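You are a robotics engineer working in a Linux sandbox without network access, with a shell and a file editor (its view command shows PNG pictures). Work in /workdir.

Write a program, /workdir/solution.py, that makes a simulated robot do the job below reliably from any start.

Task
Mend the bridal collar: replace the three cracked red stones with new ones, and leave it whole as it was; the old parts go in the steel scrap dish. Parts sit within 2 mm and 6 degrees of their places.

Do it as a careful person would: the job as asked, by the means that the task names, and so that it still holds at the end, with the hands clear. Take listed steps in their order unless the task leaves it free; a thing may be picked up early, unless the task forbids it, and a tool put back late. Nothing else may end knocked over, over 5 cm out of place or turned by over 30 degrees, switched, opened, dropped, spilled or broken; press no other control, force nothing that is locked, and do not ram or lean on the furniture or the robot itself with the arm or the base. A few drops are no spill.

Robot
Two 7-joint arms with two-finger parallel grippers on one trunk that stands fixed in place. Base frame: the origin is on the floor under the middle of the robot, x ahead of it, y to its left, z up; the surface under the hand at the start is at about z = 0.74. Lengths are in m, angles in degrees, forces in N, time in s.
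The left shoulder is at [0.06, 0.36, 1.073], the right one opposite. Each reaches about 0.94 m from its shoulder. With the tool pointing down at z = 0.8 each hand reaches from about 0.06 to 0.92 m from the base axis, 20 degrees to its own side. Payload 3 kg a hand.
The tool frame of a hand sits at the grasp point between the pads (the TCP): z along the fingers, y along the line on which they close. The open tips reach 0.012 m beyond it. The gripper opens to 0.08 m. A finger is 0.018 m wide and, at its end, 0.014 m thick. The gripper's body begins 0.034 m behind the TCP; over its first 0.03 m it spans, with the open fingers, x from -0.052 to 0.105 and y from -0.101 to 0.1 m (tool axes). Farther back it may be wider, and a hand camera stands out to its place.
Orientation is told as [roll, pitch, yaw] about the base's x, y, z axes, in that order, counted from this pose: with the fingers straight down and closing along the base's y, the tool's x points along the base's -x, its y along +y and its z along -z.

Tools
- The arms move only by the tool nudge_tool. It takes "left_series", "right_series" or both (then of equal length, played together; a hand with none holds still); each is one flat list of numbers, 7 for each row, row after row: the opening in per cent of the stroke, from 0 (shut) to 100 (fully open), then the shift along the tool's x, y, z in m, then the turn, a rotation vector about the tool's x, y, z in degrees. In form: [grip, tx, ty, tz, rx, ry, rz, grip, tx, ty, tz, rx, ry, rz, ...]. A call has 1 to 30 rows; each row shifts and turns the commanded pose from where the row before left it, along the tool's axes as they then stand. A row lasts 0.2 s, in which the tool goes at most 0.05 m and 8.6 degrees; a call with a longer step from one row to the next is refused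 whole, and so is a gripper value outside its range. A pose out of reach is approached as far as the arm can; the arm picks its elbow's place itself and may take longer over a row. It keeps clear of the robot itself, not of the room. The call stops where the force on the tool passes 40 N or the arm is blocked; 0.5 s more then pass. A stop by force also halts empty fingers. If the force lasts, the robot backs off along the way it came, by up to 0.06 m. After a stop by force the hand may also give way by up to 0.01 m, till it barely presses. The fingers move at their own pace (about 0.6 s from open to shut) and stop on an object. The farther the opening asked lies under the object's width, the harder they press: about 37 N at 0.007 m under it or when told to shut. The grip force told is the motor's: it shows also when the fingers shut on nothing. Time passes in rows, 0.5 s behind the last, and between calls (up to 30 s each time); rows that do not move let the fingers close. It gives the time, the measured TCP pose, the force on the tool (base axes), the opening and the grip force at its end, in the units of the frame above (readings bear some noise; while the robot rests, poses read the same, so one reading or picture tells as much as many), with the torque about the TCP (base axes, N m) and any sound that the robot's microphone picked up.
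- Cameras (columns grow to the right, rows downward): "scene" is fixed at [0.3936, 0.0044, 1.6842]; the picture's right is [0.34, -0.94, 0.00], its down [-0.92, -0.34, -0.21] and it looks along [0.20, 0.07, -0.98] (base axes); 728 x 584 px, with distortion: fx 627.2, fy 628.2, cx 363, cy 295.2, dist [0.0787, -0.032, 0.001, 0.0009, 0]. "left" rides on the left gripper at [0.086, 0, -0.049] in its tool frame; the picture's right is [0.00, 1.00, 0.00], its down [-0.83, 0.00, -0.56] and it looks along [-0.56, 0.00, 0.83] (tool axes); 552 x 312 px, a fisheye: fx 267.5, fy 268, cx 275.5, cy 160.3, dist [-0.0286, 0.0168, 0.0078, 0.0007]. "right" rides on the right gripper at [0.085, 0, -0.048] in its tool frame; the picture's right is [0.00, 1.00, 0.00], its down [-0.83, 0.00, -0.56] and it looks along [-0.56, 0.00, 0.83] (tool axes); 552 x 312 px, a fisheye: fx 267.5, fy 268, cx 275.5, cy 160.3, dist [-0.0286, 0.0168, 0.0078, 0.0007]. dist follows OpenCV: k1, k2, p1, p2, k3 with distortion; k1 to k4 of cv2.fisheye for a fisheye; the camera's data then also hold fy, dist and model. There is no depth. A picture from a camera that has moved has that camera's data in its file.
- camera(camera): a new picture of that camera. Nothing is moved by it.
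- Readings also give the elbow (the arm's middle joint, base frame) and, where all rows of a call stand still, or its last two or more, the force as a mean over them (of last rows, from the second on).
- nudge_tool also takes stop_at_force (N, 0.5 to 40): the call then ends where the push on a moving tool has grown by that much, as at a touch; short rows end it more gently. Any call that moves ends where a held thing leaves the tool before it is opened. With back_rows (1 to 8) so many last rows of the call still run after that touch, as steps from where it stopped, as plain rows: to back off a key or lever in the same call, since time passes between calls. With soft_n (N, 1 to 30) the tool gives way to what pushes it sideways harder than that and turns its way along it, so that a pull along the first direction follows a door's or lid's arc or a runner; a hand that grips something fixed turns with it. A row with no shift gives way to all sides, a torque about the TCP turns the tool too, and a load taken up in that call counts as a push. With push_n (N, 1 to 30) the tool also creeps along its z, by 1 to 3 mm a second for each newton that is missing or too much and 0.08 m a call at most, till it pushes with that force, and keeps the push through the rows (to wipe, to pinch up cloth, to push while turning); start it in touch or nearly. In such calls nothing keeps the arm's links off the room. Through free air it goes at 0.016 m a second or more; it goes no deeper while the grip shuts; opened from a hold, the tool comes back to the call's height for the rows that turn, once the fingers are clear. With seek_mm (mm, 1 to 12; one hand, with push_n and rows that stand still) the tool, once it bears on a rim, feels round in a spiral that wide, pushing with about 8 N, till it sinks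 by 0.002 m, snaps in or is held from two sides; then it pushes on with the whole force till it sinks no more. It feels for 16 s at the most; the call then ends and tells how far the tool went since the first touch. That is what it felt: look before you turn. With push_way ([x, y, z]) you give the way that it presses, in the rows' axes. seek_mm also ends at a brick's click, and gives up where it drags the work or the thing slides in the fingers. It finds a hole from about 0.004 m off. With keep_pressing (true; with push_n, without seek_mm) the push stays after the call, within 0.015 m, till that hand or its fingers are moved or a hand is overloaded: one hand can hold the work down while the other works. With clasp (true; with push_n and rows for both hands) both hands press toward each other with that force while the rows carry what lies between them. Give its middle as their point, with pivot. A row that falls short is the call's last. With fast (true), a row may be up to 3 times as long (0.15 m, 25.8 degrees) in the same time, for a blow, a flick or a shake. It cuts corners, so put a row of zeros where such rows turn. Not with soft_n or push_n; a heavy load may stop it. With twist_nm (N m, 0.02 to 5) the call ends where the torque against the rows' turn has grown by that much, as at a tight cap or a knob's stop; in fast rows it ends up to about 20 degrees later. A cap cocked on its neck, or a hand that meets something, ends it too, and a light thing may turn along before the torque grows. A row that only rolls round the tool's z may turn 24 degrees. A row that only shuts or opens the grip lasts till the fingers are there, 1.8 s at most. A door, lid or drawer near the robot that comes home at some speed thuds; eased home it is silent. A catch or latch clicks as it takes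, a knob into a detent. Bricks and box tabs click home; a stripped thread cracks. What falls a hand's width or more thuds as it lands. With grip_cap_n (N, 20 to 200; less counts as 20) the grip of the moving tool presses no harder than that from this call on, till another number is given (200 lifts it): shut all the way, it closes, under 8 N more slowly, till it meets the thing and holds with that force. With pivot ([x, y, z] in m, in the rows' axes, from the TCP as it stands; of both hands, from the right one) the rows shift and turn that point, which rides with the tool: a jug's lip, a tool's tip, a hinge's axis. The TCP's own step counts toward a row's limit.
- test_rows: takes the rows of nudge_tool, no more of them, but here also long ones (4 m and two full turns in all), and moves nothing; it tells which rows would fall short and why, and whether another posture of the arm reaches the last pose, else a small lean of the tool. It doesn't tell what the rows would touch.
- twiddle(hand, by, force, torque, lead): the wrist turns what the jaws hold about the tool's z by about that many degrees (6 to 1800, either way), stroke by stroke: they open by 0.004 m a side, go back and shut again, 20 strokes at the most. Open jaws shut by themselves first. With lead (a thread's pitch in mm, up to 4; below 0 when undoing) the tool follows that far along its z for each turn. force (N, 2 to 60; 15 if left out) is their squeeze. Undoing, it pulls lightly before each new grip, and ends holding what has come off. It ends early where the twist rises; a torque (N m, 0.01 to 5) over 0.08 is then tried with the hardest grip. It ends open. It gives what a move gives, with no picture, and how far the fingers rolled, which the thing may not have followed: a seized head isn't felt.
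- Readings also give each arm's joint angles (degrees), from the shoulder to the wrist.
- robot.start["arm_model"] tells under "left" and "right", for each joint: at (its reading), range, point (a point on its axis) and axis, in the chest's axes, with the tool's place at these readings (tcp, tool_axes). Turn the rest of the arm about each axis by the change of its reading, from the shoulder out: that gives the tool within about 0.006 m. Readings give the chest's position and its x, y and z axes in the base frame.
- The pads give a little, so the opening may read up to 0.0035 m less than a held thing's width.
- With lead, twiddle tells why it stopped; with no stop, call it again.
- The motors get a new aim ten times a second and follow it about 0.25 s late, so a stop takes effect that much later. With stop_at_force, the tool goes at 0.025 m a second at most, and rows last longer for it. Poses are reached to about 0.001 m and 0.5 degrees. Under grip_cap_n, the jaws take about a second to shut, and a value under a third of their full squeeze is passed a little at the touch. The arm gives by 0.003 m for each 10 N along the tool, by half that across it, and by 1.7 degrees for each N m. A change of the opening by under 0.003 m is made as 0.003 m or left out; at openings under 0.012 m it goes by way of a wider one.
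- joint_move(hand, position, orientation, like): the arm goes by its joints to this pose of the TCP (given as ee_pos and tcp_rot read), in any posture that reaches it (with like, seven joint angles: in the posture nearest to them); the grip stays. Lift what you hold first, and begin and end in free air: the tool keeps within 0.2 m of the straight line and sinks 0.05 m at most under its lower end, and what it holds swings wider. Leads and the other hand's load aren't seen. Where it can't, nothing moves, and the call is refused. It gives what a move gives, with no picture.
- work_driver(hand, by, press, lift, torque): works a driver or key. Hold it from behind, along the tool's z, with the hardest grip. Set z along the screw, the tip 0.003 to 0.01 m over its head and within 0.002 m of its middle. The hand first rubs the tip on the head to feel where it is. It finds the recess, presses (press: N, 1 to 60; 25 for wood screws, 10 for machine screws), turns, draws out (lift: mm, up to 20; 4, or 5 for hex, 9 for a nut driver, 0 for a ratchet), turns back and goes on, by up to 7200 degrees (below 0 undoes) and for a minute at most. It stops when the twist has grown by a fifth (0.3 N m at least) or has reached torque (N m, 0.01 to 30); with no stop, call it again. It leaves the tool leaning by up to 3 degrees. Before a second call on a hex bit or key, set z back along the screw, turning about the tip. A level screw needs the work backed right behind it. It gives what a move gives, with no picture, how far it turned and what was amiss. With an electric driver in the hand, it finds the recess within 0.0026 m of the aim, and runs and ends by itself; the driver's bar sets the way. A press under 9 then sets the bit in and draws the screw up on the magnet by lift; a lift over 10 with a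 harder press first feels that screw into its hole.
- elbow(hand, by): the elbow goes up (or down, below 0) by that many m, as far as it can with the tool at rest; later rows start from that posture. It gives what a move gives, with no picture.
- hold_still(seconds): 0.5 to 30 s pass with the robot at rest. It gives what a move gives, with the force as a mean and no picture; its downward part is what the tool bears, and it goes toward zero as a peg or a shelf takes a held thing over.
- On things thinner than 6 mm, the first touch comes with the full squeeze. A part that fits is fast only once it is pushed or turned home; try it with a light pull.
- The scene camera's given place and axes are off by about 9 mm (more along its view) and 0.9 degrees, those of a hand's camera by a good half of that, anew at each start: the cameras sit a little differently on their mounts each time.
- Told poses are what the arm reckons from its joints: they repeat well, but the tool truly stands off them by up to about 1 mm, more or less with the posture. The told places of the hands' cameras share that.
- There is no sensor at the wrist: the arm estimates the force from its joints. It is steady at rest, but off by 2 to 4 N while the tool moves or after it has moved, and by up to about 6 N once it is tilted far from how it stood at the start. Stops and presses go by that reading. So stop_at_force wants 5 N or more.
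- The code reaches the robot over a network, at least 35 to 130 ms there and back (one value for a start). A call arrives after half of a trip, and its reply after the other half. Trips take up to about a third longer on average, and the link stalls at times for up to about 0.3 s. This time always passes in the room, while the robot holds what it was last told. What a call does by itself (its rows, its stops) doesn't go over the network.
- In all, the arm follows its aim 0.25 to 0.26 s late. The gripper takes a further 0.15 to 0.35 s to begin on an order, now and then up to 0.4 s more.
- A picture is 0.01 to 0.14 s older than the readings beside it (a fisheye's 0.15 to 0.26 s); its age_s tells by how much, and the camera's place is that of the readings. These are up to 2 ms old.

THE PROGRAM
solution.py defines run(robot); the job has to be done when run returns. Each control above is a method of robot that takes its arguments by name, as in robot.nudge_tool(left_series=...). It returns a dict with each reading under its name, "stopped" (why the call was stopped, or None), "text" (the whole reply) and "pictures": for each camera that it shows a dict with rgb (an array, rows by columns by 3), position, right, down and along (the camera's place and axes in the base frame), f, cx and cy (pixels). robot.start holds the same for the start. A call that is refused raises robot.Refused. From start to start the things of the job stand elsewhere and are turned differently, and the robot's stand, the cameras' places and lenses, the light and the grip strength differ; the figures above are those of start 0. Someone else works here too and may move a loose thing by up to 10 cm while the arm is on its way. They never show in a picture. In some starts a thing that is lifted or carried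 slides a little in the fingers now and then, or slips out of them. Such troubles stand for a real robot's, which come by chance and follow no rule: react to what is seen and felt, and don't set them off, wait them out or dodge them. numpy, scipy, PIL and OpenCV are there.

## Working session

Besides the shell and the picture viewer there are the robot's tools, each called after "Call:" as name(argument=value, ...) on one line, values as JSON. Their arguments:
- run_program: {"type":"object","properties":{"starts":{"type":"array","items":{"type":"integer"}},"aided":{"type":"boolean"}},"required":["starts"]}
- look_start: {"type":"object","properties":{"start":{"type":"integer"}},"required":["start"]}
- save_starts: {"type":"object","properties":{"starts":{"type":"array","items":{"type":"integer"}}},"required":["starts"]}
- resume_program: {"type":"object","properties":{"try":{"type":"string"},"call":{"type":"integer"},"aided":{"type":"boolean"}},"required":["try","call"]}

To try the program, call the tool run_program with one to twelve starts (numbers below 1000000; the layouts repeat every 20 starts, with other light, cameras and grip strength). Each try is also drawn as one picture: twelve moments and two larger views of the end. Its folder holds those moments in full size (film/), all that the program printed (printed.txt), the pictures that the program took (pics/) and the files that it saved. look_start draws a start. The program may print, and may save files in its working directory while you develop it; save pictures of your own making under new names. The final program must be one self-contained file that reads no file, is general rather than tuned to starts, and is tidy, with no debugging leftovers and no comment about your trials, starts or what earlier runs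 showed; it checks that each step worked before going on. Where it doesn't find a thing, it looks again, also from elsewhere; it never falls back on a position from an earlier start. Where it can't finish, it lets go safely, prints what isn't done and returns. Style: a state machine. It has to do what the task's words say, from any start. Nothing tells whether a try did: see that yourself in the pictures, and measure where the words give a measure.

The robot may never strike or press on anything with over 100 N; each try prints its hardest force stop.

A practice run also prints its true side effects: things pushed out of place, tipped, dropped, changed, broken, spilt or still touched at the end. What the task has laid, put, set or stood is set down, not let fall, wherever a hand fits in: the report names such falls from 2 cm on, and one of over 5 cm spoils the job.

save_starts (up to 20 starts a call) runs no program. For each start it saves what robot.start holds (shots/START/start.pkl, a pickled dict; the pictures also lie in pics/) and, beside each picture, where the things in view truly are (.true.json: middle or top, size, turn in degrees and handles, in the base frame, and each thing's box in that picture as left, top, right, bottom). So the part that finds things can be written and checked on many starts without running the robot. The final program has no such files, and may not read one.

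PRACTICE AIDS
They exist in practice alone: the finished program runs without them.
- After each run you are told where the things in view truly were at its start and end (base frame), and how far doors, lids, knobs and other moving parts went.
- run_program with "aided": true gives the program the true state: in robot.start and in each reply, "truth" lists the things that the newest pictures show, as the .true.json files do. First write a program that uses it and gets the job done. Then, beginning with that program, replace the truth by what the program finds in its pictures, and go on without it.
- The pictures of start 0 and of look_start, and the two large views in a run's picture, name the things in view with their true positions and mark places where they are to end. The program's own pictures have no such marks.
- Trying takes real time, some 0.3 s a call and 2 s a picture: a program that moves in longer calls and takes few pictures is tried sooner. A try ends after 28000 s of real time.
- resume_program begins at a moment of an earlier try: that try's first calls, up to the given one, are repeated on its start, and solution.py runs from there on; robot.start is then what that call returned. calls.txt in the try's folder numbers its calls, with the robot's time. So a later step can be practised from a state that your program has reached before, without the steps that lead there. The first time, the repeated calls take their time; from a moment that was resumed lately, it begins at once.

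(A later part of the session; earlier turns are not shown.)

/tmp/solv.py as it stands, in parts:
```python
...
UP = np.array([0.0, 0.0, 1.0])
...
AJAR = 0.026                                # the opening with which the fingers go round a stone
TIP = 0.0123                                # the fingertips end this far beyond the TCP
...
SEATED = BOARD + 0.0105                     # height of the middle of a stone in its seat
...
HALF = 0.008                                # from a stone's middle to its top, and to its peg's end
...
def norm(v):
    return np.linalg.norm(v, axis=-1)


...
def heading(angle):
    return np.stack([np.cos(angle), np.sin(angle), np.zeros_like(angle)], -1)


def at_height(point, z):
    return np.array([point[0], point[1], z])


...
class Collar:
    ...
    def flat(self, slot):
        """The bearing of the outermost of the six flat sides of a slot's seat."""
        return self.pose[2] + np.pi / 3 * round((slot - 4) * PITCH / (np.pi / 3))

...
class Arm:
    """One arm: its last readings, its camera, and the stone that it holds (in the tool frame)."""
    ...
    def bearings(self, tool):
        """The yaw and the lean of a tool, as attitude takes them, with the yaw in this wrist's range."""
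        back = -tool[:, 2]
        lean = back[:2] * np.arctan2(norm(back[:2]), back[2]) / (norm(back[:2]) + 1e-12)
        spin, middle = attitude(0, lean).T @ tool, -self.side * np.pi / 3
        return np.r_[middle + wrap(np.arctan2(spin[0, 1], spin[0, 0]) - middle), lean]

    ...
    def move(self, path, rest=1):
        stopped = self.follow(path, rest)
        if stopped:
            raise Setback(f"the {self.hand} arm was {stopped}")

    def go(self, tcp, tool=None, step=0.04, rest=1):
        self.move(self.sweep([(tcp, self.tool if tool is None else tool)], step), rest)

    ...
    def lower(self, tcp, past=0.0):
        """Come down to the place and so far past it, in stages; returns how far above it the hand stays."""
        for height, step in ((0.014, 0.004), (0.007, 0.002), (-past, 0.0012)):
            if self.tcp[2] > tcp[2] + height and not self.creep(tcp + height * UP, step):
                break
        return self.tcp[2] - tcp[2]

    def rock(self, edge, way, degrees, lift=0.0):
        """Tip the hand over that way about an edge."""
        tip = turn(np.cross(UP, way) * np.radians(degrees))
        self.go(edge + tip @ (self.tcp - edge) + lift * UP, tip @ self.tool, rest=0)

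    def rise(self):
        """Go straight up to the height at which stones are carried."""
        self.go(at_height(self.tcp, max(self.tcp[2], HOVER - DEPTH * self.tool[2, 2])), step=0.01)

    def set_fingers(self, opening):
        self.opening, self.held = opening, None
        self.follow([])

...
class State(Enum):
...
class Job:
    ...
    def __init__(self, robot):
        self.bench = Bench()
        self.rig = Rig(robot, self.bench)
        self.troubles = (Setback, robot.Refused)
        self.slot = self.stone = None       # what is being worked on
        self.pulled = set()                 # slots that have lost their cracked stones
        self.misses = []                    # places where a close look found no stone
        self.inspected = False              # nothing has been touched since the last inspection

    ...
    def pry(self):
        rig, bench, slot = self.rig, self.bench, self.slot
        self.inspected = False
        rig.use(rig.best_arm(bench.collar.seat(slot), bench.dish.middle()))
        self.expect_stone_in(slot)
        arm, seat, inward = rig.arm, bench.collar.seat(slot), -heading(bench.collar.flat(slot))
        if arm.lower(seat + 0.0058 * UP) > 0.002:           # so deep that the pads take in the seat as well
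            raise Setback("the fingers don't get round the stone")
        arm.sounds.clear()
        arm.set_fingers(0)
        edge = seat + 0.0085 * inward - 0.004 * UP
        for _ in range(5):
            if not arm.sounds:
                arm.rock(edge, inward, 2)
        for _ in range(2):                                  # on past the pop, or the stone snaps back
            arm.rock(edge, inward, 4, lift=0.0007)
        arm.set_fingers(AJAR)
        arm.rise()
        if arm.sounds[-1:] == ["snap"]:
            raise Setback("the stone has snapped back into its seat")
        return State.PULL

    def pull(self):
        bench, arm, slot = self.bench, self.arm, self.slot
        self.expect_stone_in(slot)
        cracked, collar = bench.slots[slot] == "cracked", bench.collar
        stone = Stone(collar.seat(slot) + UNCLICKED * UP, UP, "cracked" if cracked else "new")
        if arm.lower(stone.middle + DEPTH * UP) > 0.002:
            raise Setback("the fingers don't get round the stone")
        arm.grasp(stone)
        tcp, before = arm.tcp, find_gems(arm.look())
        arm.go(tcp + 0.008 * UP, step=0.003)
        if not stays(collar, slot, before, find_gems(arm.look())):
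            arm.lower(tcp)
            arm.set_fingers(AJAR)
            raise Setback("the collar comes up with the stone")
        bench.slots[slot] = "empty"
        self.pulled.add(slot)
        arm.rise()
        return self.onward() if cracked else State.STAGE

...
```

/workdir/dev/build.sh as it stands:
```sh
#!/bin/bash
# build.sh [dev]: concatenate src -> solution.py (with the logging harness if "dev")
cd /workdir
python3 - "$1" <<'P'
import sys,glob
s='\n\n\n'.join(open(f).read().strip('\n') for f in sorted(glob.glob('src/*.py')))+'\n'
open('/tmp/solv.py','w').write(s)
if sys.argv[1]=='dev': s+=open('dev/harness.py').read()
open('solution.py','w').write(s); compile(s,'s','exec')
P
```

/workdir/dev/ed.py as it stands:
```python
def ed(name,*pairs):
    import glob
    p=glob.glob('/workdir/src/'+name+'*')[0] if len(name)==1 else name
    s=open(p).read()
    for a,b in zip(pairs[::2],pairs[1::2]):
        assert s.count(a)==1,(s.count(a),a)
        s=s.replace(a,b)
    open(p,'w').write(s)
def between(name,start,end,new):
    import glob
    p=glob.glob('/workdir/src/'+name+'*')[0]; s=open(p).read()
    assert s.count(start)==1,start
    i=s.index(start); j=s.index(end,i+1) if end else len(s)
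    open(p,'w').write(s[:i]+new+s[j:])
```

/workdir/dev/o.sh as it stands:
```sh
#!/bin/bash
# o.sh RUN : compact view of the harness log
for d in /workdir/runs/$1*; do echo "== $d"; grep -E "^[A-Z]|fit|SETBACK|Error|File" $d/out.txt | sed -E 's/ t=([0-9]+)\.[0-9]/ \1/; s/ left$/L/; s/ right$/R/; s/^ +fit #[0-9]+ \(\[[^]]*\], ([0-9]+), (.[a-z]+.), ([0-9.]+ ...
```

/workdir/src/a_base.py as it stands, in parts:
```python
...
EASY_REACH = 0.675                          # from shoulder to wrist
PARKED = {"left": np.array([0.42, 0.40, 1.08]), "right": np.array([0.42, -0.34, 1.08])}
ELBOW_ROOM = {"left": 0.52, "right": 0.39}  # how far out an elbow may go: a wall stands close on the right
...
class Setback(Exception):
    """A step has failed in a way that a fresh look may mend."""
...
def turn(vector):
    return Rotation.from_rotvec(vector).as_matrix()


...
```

```bash
cd /workdir; cat > dev/e13.py <<'E'

def run(robot):
    arm=Arm(robot,HAND); arm.opening=AJAR
    col=Collar(np.array(POSE)); seat=col.seat(SLOT); inward=-heading(col.flat(SLOT)); tool0=arm.tool
    def true():
        T=robot.camera(camera=HAND)['truth']
        return min((t for t in T if 'cracked' in t['name']),key=lambda t:norm(np.array(t['centre'])-seat)),[c for c in T if c['name']=='bridal collar'][0]
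    n0=[0]
    def show():
        s=''.join(x[0].upper() for x in arm.sounds[n0[0]:]); n0[0]=len(arm.sounds)
        return '%.0f/%.1f/%d%s'%(np.degrees(norm(arm.bearings(arm.tool)[1:])),(arm.tcp[2]-seat[2])*1000,round(arm.gap*1e4)-160,s)
    for high,step,n,lift,pivot in VARIANTS:
        seat=at_height(true()[0]['centre'],SEATED)
        arm.go(seat+0.03*UP,tool0); arm.lower(seat+high/1000*UP); arm.sounds.clear(); n0[0]=0
        arm.set_fingers(0); out=[show()]
        edge = seat + pivot/1000 * inward - 0.004 * UP
        for i in range(n):
            arm.rock(edge,inward,step,lift/1000); out.append(show())
        arm.set_fingers(AJAR); out.append('o'+show()); arm.rise(); t,c=true(); out.append(str((t['centre'][2],t['tilt'],c['yaw'])))
        if arm.sounds and arm.sounds[-1]!='snap':
            seat=at_height(t['centre'],SEATED); arm.sounds.clear(); arm.set_fingers(0)
            arm.go(seat + (HALF + TIP + 0.0035) * UP,tool0, step=0.005, rest=3); free=arm.force
            for _ in range(16):
                push = arm.force - free
                if arm.sounds or push[2] > 30: break
                arm.go(arm.tcp + at_height(0.00025 * push, -0.0015), rest=2)
            out.append('OK' if arm.sounds else 'NOCLICK'); arm.rise(); arm.set_fingers(AJAR)
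        print((high,step,lift,pivot),' '.join(out))
E
dev/build.sh; (cat /tmp/solv.py; echo "HAND='right';POSE=[0.77613377,-0.099737,3.01242616];SLOT=4
VARIANTS=[(5.8,3,6,0,8.5),(4.8,3,6,0,8.5),(6.8,3,6,0,8.5),(7.8,3,6,0,8.5),(5.8,3,6,0,2),(4.8,3,6,0,2),(6.8,3,6,0,2),(7.8,3,6,0,2),(8.8,3,6,0,2),(5.8,6,3,0,5),(6.8,6,3,0,5),(4.8,6,3,0,5)]"; cat dev/e13.py) > solution.py
```

```text
(no output)
```

Call:
resume_program(try="runs/025_start16", call=188, aided=true)

```text
start 16: the program ran to its end; ended at 591 s after 305 calls; force stops 1, the hardest at 40 N; side effects: none; picture: runs/026_start16/film.png
truly, at the start (base frame, m): bridal collar middle [0.758, -0.098, 0.752], turned -97.0 degrees; red stone middle [0.785, -0.012, 0.76], turned -97.0 degrees; white stone middle [0.752, -0.015, 0.76], turned -97.0 degrees; red stone middle [0.677, 0.195, 0.757], turned -44.0 degrees; green stone middle [0.7, -0.057, 0.76], turned -97.0 degrees; red stone middle [0.674, 0.238, 0.757], turned 36.0 degrees; green stone middle [0.692, -0.122, 0.76], turned -97.0 degrees; red stone middle [0.706, -0.152, 0.76], turned -97.0 degrees; white stone middle [0.731, -0.175, 0.76], turned -97.0 degrees; red stone middle [0.675, 0.04, 0.757], turned -121.0 degrees; cracked red stone middle [0.722, -0.031, 0.76], turned -97.0 degrees; cracked red stone middle [0.69, -0.089, 0.76], turned -97.0 degrees; cracked red stone middle [0.763, -0.187, 0.76], turned -97.0 degrees; dish top [0.696, -0.283, 0.753], turned -89.0 degrees; steel scrap dish middle [0.696, -0.283, 0.758], turned -89.0 degrees; pink stone middle [0.669, 0.127, 0.765], turned 91.0 degrees
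truly, at the end (base frame, m): bridal collar middle [0.764, -0.099, 0.752], turned -98.0 degrees; red stone middle [0.792, -0.014, 0.76], turned -98.0 degrees; white stone middle [0.758, -0.017, 0.76], turned -98.0 degrees; red stone middle [0.68, 0.196, 0.757], turned -44.0 degrees; green stone middle [0.707, -0.058, 0.76], turned -98.0 degrees; red stone middle [0.728, -0.032, 0.76], turned 27.0 degrees; green stone middle [0.698, -0.123, 0.76], turned -98.0 degrees; red stone middle [0.712, -0.153, 0.76], turned -98.0 degrees; white stone middle [0.737, -0.176, 0.76], turned -98.0 degrees; red stone middle [0.679, 0.04, 0.757], turned -121.0 degrees; cracked red stone middle [0.699, -0.308, 0.761], turned -31.0 degrees; cracked red stone middle [0.696, -0.089, 0.76], turned -115.0 degrees; cracked red stone middle [0.768, -0.188, 0.76], turned -98.0 degrees; dish top [0.699, -0.282, 0.753], turned -89.0 degrees; grey work board middle [0.736, -0.076, 0.744], turned -89.0 degrees; steel scrap dish middle [0.699, -0.282, 0.758], turned -89.0 degrees
(5.8, 3, 0, 8.5) 0/5.3/10 2/7.0/10 6/6.3/10P 9/6.6/10 12/6.9/6 15/7.4/10 18/7.8/10 o18/9.2/99 (0.761, 0, -98.0) OK
(4.8, 3, 0, 8.5) 0/4.0/10 2/4.6/10 6/4.6/10P 9/5.6/13 12/5.9/13 14/6.7/10 17/7.4/10 o17/8.8/99 (0.761, 0, -98.0) OK
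(6.8, 3, 0, 8.5) 0/6.9/10 3/6.8/10P 6/8.5/6 9/9.0/6 12/9.4/6 15/9.6/6 18/9.9/6 o18/9.0/96 (0.761, 0, -98.0) OK
(7.8, 3, 0, 8.5) 0/7.5/6P 2/8.9/6 6/9.0/6 8/9.4/6 12/10.0/6 14/10.1/6 17/10.2/6 o18/9.3/96 (0.761, 0, -98.0) OK
(5.8, 3, 0, 2) 0/6.0/10 2/5.9/10P 5/6.2/10S 8/7.9/13 11/7.6/16 14/7.5/22 16/7.6/26 o17/8.9/93 (0.76, 0, -98.0)
(4.8, 3, 0, 2) 1/4.8/10 3/4.7/10P 5/5.0/10S 8/5.6/13 12/6.2/10P 14/6.6/10 17/7.6/10 o16/8.0/58 (0.761, 0, -98.0) OK
(6.8, 3, 0, 2) 0/6.9/10 2/6.6/10 6/7.7/6P 9/8.1/6 11/8.2/6 15/8.8/6 18/9.0/10 o18/9.4/99 (0.761, 0, -98.0) OK
(7.8, 3, 0, 2) 0/7.7/6P 2/8.0/6S 6/9.1/6P 8/9.4/6 11/9.7/6 15/9.8/6 18/10.1/6 o18/10.2/96 (0.761, 0, -98.0) OK
(8.8, 3, 0, 2) 0/8.5/6 2/9.5/6 6/9.6/6P 9/9.6/6 12/9.9/6 15/10.3/6 17/10.4/6 o17/8.9/99 (0.761, 0, -98.0) OK
(5.8, 6, 0, 5) 0/6.0/10 5/6.4/10P 11/7.7/6 17/8.1/10 o18/9.3/93 (0.761, 0, -98.0) OK
(6.8, 6, 0, 5) 0/6.8/10 6/8.3/6P 12/9.2/6 18/9.9/6 o18/9.8/96 (0.761, 0, -98.0) OK
(4.8, 6, 0, 5) 1/5.5/10 5/5.8/10P 11/6.9/6 17/7.5/6 o17/8.8/90 (0.761, 0, -98.0) OK
```

```bash
cd /workdir
cd dev; python3 - <<'E'
from ed import *
ed('a','''{"left": np.array([0.42, 0.40, 1.08]), "right": np.array([0.42, -0.34, 1.08])}''','''{"left": np.array([0.51, 0.39, 1.19]), "right": np.array([0.51, -0.34, 1.19])}''')
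between('d','        if arm.lower(seat + 0.0058','    def pull(self)','''        if arm.lower(seat + self.bite * UP) > 0.002:
            raise Setback("the fingers don't get round the stone")
        arm.sounds.clear()
        arm.set_fingers(0)
        arm.rock(seat + 0.0095 * inward - 0.004 * UP, inward, 15)
        arm.set_fingers(AJAR)
        arm.rise()
        if arm.sounds[-1:] == ["snap"]:
            self.bite = min(self.bite + 0.0007, 0.008)
            raise Setback("the stone has snapped back into its seat")
        if not arm.sounds:
            self.bite = max(self.bite - 0.0007, 0.0055)
        return State.PULL

''')
ed('d','''        self.pulled = set() ''','''        self.bite = 0.0068                  # TCP over a seated stone at which the pads just take in its seat too
        self.pulled = set() ''')
between('c','    def rock(','    def rise(','''    def rock(self, edge, way, degrees):
        """Tip the hand over that way about an edge."""
        tips = [turn(np.cross(UP, way) * angle) for angle in np.radians(np.arange(1.5, degrees + 1, 1.5))]
        self.move([(edge + tip @ (self.tcp - edge), tip @ self.tool) for tip in tips])

''')
E
cd ..; dev/build.sh dev
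```

```text
(no output)
```

Call:
run_program(starts=[3,4,5,6,7], aided=true)

```text
start 3: the program ran to its end; ended at 662 s after 487 calls; force stops 0; side effects: none; picture: runs/027_start3/film.png
truly, at the start (base frame, m): bridal collar middle [0.669, 0.104, 0.752], turned -104.0 degrees; red stone middle [0.706, 0.185, 0.76], turned -104.0 degrees; white stone middle [0.672, 0.186, 0.76], turned -104.0 degrees; red stone middle [0.583, 0.394, 0.757], turned 19.0 degrees; green stone middle [0.616, 0.151, 0.76], turned -104.0 degrees; red stone middle [0.544, 0.297, 0.748], turned -121.0 degrees; green stone middle [0.6, 0.087, 0.76], turned -104.0 degrees; red stone middle [0.611, 0.055, 0.76], turned -104.0 degrees; white stone middle [0.633, 0.03, 0.76], turned -104.0 degrees; red stone middle [0.674, 0.236, 0.757], turned 13.0 degrees; cracked red stone middle [0.641, 0.174, 0.76], turned -104.0 degrees; cracked red stone middle [0.602, 0.121, 0.76], turned -104.0 degrees; cracked red stone middle [0.663, 0.015, 0.76], turned -104.0 degrees; dish top [0.645, -0.105, 0.753], turned -90.0 degrees; pink stone middle [0.625, 0.305, 0.765], turned 90.0 degrees; purple stone middle [0.665, 0.287, 0.765], turned 90.0 degrees
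truly, at the end (base frame, m): bridal collar middle [0.669, 0.107, 0.752], turned -104.0 degrees; red stone middle [0.706, 0.188, 0.76], turned -104.0 degrees; white stone middle [0.673, 0.189, 0.76], turned -104.0 degrees; red stone middle [0.664, 0.018, 0.76], turned -32.0 degrees; green stone middle [0.617, 0.154, 0.76], turned -104.0 degrees; red stone middle [0.641, 0.177, 0.76], turned -105.0 degrees; green stone middle [0.601, 0.09, 0.76], turned -104.0 degrees; red stone middle [0.612, 0.058, 0.76], turned -104.0 degrees; white stone middle [0.634, 0.033, 0.76], turned -104.0 degrees; red stone middle [0.603, 0.123, 0.76], turned -1.0 degrees; cracked red stone middle [0.645, -0.105, 0.761], turned 152.0 degrees; cracked red stone middle [0.644, -0.078, 0.761], turned -92.0 degrees; cracked red stone middle [0.644, -0.129, 0.761], turned -168.0 degrees; dish top [0.645, -0.105, 0.753], turned -90.0 degrees; pink stone middle [0.625, 0.305, 0.765], turned 90.0 degrees
Pull: no stone shows in slot 8.
Pick: the fingers don't get round the stone.
Insert: the slot isn't empty.
Pry: no stone shows in slot 8.
Insert: the slot isn't empty.
The collar is mended, and the cracked stones are in the dish.

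start 4: the program ran to its end; ended at 470 s after 334 calls; force stops 0; side effects: none; picture: runs/027_start4/film.png
truly, at the start (base frame, m): bridal collar middle [0.657, 0.064, 0.752], turned -100.0 degrees; red stone middle [0.688, 0.148, 0.76], turned -100.0 degrees; white stone middle [0.654, 0.146, 0.76], turned -100.0 degrees; red stone middle [0.684, 0.342, 0.757], turned 119.0 degrees; green stone middle [0.601, 0.107, 0.76], turned -100.0 degrees; red stone middle [0.595, 0.384, 0.749], turned 33.0 degrees; green stone middle [0.59, 0.042, 0.76], turned -100.0 degrees; red stone middle [0.603, 0.011, 0.76], turned -100.0 degrees; white stone middle [0.627, -0.013, 0.76], turned -100.0 degrees; red stone middle [0.44, 0.194, 0.748], turned 135.0 degrees; cracked red stone middle [0.624, 0.132, 0.76], turned -100.0 degrees; cracked red stone middle [0.589, 0.076, 0.76], turned -100.0 degrees; cracked red stone middle [0.658, -0.026, 0.76], turned -100.0 degrees; dish top [0.6, -0.148, 0.753], turned -88.0 degrees; steel scrap dish middle [0.6, -0.148, 0.758], turned -88.0 degrees; pink stone middle [0.569, 0.261, 0.765], turned 92.0 degrees
truly, at the end (base frame, m): bridal collar middle [0.658, 0.065, 0.752], turned -99.0 degrees; red stone middle [0.688, 0.15, 0.76], turned -99.0 degrees; white stone middle [0.654, 0.147, 0.76], turned -99.0 degrees; red stone middle [0.661, -0.024, 0.76], turned 79.0 degrees; green stone middle [0.602, 0.107, 0.76], turned -99.0 degrees; red stone middle [0.59, 0.076, 0.76], turned 161.0 degrees; green stone middle [0.592, 0.042, 0.76], turned -99.0 degrees; red stone middle [0.605, 0.012, 0.76], turned -99.0 degrees; white stone middle [0.63, -0.012, 0.76], turned -99.0 degrees; red stone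 middle [0.624, 0.132, 0.76], turned 111.0 degrees; cracked red stone middle [0.599, -0.147, 0.761], turned 151.0 degrees; cracked red stone middle [0.6, -0.121, 0.761], turned -89.0 degrees; cracked red stone middle [0.601, -0.175, 0.761], turned -128.0 degrees; dish top [0.6, -0.148, 0.753], turned -88.0 degrees; pink stone middle [0.569, 0.261, 0.765], turned 92.0 degrees
The collar is mended, and the cracked stones are in the dish.

start 5: the program ran to its end; ended at 526 s after 370 calls; force stops 0; side effects: none; picture: runs/027_start5/film.png
truly, at the start (base frame, m): bridal collar middle [0.61, 0.105, 0.752], turned -93.0 degrees; red stone middle [0.632, 0.192, 0.76], turned -93.0 degrees; white stone middle [0.599, 0.187, 0.76], turned -93.0 degrees; red stone middle [0.545, 0.419, 0.757], turned 91.0 degrees; green stone middle [0.55, 0.142, 0.76], turned -93.0 degrees; red stone middle [0.617, 0.374, 0.757], turned -29.0 degrees; green stone middle [0.546, 0.076, 0.76], turned -93.0 degrees; red stone middle [0.563, 0.047, 0.76], turned -93.0 degrees; white stone middle [0.589, 0.026, 0.76], turned -93.0 degrees; red stone middle [0.498, 0.286, 0.749], turned 73.0 degrees; cracked red stone middle [0.57, 0.169, 0.76], turned -93.0 degrees; cracked red stone middle [0.542, 0.11, 0.76], turned -93.0 degrees; cracked red stone middle [0.621, 0.017, 0.76], turned -93.0 degrees; dish top [0.595, -0.105, 0.753], turned -90.0 degrees; pink stone middle [0.575, 0.305, 0.765], turned 90.0 degrees; stone holder middle [0.595, 0.305, 0.755], turned -90.0 degrees
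truly, at the end (base frame, m): bridal collar middle [0.616, 0.106, 0.752], turned -92.0 degrees; red stone middle [0.636, 0.193, 0.76], turned -92.0 degrees; white stone middle [0.603, 0.187, 0.76], turned -92.0 degrees; red stone middle [0.628, 0.017, 0.76], turned 58.0 degrees; green stone middle [0.555, 0.141, 0.76], turned -92.0 degrees; red stone middle [0.547, 0.109, 0.76], turned -31.0 degrees; green stone middle [0.552, 0.075, 0.76], turned -92.0 degrees; red stone middle [0.569, 0.047, 0.76], turned -92.0 degrees; white stone middle [0.596, 0.026, 0.76], turned -92.0 degrees; red stone middle [0.575, 0.169, 0.76], turned -126.0 degrees; cracked red stone middle [0.595, -0.132, 0.761], turned 145.0 degrees; cracked red stone middle [0.595, -0.105, 0.761], turned -90.0 degrees; cracked red stone middle [0.594, -0.078, 0.761], turned -135.0 degrees; dish top [0.595, -0.105, 0.753], turned -90.0 degrees; pink stone middle [0.575, 0.305, 0.765], turned 90.0 degrees; purple stone middle [0.615, 0.287, 0.765], turned 90.0 degrees
Pull: the collar comes up with the stone.
Pry: the fingers don't get round the stone.
The collar is mended, and the cracked stones are in the dish.

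start 6: the program ran to its end; ended at 463 s after 341 calls; force stops 0; side effects: none; picture: runs/027_start6/film.png
truly, at the start (base frame, m): bridal collar middle [0.609, 0.06, 0.752], turned -95.0 degrees; red stone middle [0.632, 0.147, 0.76], turned -95.0 degrees; white stone middle [0.599, 0.142, 0.76], turned -95.0 degrees; red stone middle [0.53, 0.206, 0.757], turned 85.0 degrees; green stone middle [0.55, 0.099, 0.76], turned -95.0 degrees; red stone middle [0.475, 0.035, 0.748], turned 53.0 degrees; green stone middle [0.544, 0.033, 0.76], turned -95.0 degrees; red stone middle [0.56, 0.004, 0.76], turned -95.0 degrees; white stone middle [0.586, -0.018, 0.76], turned -95.0 degrees; red stone middle [0.495, 0.308, 0.748], turned 154.0 degrees; cracked red stone middle [0.57, 0.125, 0.76], turned -95.0 degrees; cracked red stone middle [0.54, 0.067, 0.76], turned -95.0 degrees; cracked red stone middle [0.618, -0.028, 0.76], turned -95.0 degrees; dish top [0.595, -0.155, 0.753], turned -90.0 degrees; pink stone middle [0.575, 0.255, 0.765], turned 90.0 degrees; steel scrap dish middle [0.595, -0.155, 0.758], turned -90.0 degrees
truly, at the end (base frame, m): bridal collar middle [0.608, 0.064, 0.752], turned -94.0 degrees; red stone middle [0.63, 0.151, 0.76], turned -94.0 degrees; white stone middle [0.597, 0.146, 0.76], turned -94.0 degrees; red stone middle [0.568, 0.129, 0.76], turned 110.0 degrees; green stone middle [0.548, 0.102, 0.76], turned -94.0 degrees; red stone middle [0.618, -0.024, 0.76], turned 127.0 degrees; green stone middle [0.544, 0.036, 0.76], turned -94.0 degrees; red stone middle [0.56, 0.007, 0.76], turned -94.0 degrees; white stone middle [0.586, -0.014, 0.76], turned -94.0 degrees; red stone middle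 [0.539, 0.069, 0.76], turned 60.0 degrees; cracked red stone middle [0.572, -0.175, 0.761], turned 142.0 degrees; cracked red stone middle [0.594, -0.128, 0.761], turned -95.0 degrees; cracked red stone middle [0.595, -0.155, 0.761], turned -145.0 degrees; dish top [0.595, -0.155, 0.753], turned -90.0 degrees; pink stone middle [0.575, 0.255, 0.765], turned 90.0 degrees
The collar is mended, and the cracked stones are in the dish.

start 7: the program ran to its end; ended at 516 s after 380 calls; force stops 0; side effects: none; picture: runs/027_start7/film.png
truly, at the start (base frame, m): bridal collar middle [0.667, 0.022, 0.752], turned -87.0 degrees; red stone middle [0.678, 0.111, 0.76], turned -87.0 degrees; white stone middle [0.646, 0.102, 0.76], turned -87.0 degrees; red stone middle [0.494, 0.13, 0.748], turned -148.0 degrees; green stone middle [0.603, 0.052, 0.76], turned -87.0 degrees; red stone middle [0.588, 0.286, 0.757], turned -16.0 degrees; green stone middle [0.606, -0.014, 0.76], turned -87.0 degrees; red stone middle [0.626, -0.041, 0.76], turned -87.0 degrees; white stone middle [0.655, -0.059, 0.76], turned -87.0 degrees; red stone middle [0.525, 0.059, 0.748], turned 98.0 degrees; cracked red stone middle [0.619, 0.081, 0.76], turned -87.0 degrees; cracked red stone middle [0.598, 0.019, 0.76], turned -87.0 degrees; cracked red stone middle [0.688, -0.064, 0.76], turned -87.0 degrees; dish top [0.645, -0.155, 0.753], turned -90.0 degrees; steel scrap dish middle [0.645, -0.155, 0.758], turned -90.0 degrees; pink stone middle [0.625, 0.255, 0.765], turned 90.0 degrees
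truly, at the end (base frame, m): bridal collar middle [0.668, 0.021, 0.752], turned -88.0 degrees; red stone middle [0.68, 0.11, 0.76], turned -88.0 degrees; white stone middle [0.648, 0.101, 0.76], turned -88.0 degrees; red stone middle [0.599, 0.019, 0.76], turned 164.0 degrees; green stone middle [0.604, 0.052, 0.76], turned -88.0 degrees; red stone middle [0.621, 0.081, 0.76], turned 17.0 degrees; green stone middle [0.607, -0.014, 0.76], turned -88.0 degrees; red stone middle [0.627, -0.041, 0.76], turned -88.0 degrees; white stone middle [0.655, -0.059, 0.76], turned -88.0 degrees; red stone middle [0.688, -0.066, 0.76], turned 176.0 degrees; cracked red stone middle [0.645, -0.181, 0.761], turned -34.0 degrees; cracked red stone middle [0.644, -0.153, 0.761], turned -91.0 degrees; cracked red stone middle [0.644, -0.127, 0.761], turned 31.0 degrees; dish top [0.645, -0.155, 0.753], turned -90.0 degrees
The collar is mended, and the cracked stones are in the dish.
```

```bash
cd /workdir; dev/o.sh 027; grep -hE "ELBOW" runs/027*/out.txt | cut -c1-110 | head
```

```text
== /workdir/runs/027_start3
SURV0#0L CALI12#4R CALI31#11R SURV55#18L INSP70#22R PRY100#33L PULL117#34L SCRA128#37L EXAM142#38L (0 'new' 0.03|0) PICK151#41L INSE162#42L PRES172#43L PRY186#44L PULL204#45L SCRA215#48L EXAM228#49L (0 'new' 0.07|0) PICK236#52L INSE250#53L PRES260#54L PRY274#55L PULL289#56L   !! SETBACK PULL no stone shows in slot 8 #56 RECO291#57L SURV293#57L EXAM307#61R (41 'cracked' 0.51|34) PICK322#64L   !! SETBACK PICK the fingers don't get round the stone #64 RECO331#65L SURV333#65L EXAM347#69R (0 'new' 0.06|0) PICK360#72L INSE370#73L   !! SETBACK INSERT the slot isn't empty #73 RECO373#74L STAG374#74L SURV387#74L INSP403#78R PRY431#89L   !! SETBACK PRY no stone shows in slot 8 #89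 RECO435#90L SURV437#90L EXAM448#94R (0 'new' 0.07|0) PICK461#97L INSE477#98L   !! SETBACK INSERT the slot isn't empty #98 RECO482#99L STAG482#99L SURV496#99L INSP510#103R PRY541#114L PULL557#115L SCRA568#118L EXAM580#119L (0 'new' 0.06|0) PICK588#122L INSE603#123L PRES616#124L INSP633#125L END 662 elbows 0.4171 0.3711 
== /workdir/runs/027_start4
SURV0#0L CALI15#4R CALI35#11R SURV59#18L INSP74#22R PRY104#33L PULL122#34L SCRA133#37L EXAM149#38L (29 'new' 0.03|30) PICK157#41L STAG169#42L EXAM181#42L (0 'new' 0.08|0) PICK187#45L INSE199#46L PRES211#47L PRY226#48L PULL243#49L SCRA254#52L EXAM267#53L (39 'new' 0.0|39) PICK277#56L STAG292#57L EXAM305#57L (0 'new' 0.03|0) PICK311#60L INSE326#61L PRES337#62L PRY352#63L PULL367#64L SCRA379#67L EXAM392#68L (0 'new' 0.04|0) PICK401#71L INSE413#72L PRES424#73L INSP439#74L END 469 elbows 0.4711 0.365 
== /workdir/runs/027_start5
SURV0#0L CALI14#4R CALI35#11R SURV59#18L INSP74#22R PRY105#33L PULL124#34L   !! SETBACK PULL the collar comes up with the stone #36 RECO139#37L SURV142#37L PRY153#41R PULL175#42L SCRA186#45L EXAM203#46L (40 'new' 0.04|39) PICK211#49L STAG224#50L EXAM235#50L (0 'new' 0.02|0) PICK241#53L INSE257#54L PRES272#55L PRY288#56L PULL306#57L SCRA317#60L EXAM330#61L (0 'new' 0.07|0) PICK339#64L INSE353#65L PRES364#66L PRY380#67L   !! SETBACK PRY the fingers don't get round the stone #67 RECO384#68L SURV386#68L PRY398#72R PULL423#73L SCRA434#76L EXAM447#77L (0 'new' 0.01|0) PICK456#80L INSE467#81L PRES479#82L INSP496#83L END 526 elbows 0.4039 0.3729 
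== /workdir/runs/027_start6
SURV0#0L CALI12#4R CALI32#11R SURV58#18L INSP72#22R PRY103#33L PULL120#34L SCRA131#37L EXAM147#38L (0 'new' 0.05|0) PICK155#41L INSE166#42L PRES177#43L PRY192#44L PULL209#45L SCRA220#48L EXAM232#49L (0 'new' 0.05|0) PICK240#52L INSE251#53L PRES263#54L PRY277#55L PULL291#56L SCRA302#59L EXAM315#60L (180 'unknown' 0.0|180) PICK322#63L STAG335#64L EXAM350#64L (94 'unknown' 0.0|90) PICK358#67L STAG371#68L EXAM382#68L (0 'new' 0.06|0) PICK392#71L INSE405#72L PRES418#73L INSP434#74L END 462 elbows 0.4349 0.363 
== /workdir/runs/027_start7
SURV0#0L CALI13#4R CALI30#11R SURV55#18L INSP70#22R PRY102#33R PULL116#34R SCRA128#37R EXAM141#38R (0 'new' 0.06|0) PICK152#41L INSE162#42L PRES172#43L PRY186#44L PULL208#45R SCRA219#48R EXAM230#49R (30 'new' 0.02|29) PICK243#52L STAG256#53L EXAM268#53L (0 'new' 0.05|0) PICK275#56L INSE291#57L PRES301#58L PRY315#59L PULL337#60R SCRA348#63R EXAM362#64R (180 'unknown' 0.0|180) PICK369#67R STAG381#68R EXAM395#68R (96 'unknown' 0.0|90) PICK404#71R STAG416#72R EXAM429#72R (0 'new' 0.02|0) PICK439#75R INSE450#76R PRES460#77R INSP476#78R END 516 elbows 0.421 0.4468 
    ELBOW INSPECT [38.9, -446.8, 1387.1] [508.6, -339.7, 1190.6] [0.0, -0.0, 0.0]
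    ELBOW INSPECT [34.3, -422.0, 1393.1] [509.1, -340.0, 1190.3] [0.0, -0.0, 0.0]
    ELBOW CHOOSE [36.1, -419.0, 1393.0] [510.5, -339.9, 1190.1] [0.0, -0.0, 0.0]
```

```bash
cd /workdir && wc -l src/*.py && cat dev/build.sh dev/o.sh
```

```text
  196 src/a_base.py
  390 src/b_vision.py
  340 src/c_motion.py
  404 src/d_job.py
 1330 total
#!/bin/bash
# build.sh [dev]: concatenate src -> solution.py (with the logging harness if "dev")
cd /workdir
python3 - "$1" <<'P'
import sys,glob
s='\n\n\n'.join(open(f).read().strip('\n') for f in sorted(glob.glob('src/*.py')))+'\n'
open('/tmp/solv.py','w').write(s)
if sys.argv[1]=='dev': s+=open('dev/harness.py').read()
open('solution.py','w').write(s); compile(s,'s','exec')
P
#!/bin/bash
# o.sh RUN : compact view of the harness log
for d in /workdir/runs/$1*; do echo "== $d"; grep -E "^[A-Z]|fit|SETBACK|Error|File" $d/out.txt | sed -E 's/ t=([0-9]+)\.[0-9]/ \1/; s/ left$/L/; s/ right$/R/; s/^ +fit #[0-9]+ \(\[[^]]*\], ([0-9]+), (.[a-z]+.), ([0-9.]+)\) true.*, ([0-9]+)\)$/(\1 \2 \3|\4)/; s/^ +fit #[0-9]+ \(\[[^]]*\], ([0-9]+), (.[a-z]+.), ([0-9.]+)\) true None/(\1 \2 \3)/; s/^(SURV|CALI|INSP|EXAM|PICK|STAG|INSE|PRES|PULL|PRY|SCRA|RECO)[A-Z]* ([0-9]+) #([0-9]+)/\1\2#\3/' | tr '\n' ' '; echo; done
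```

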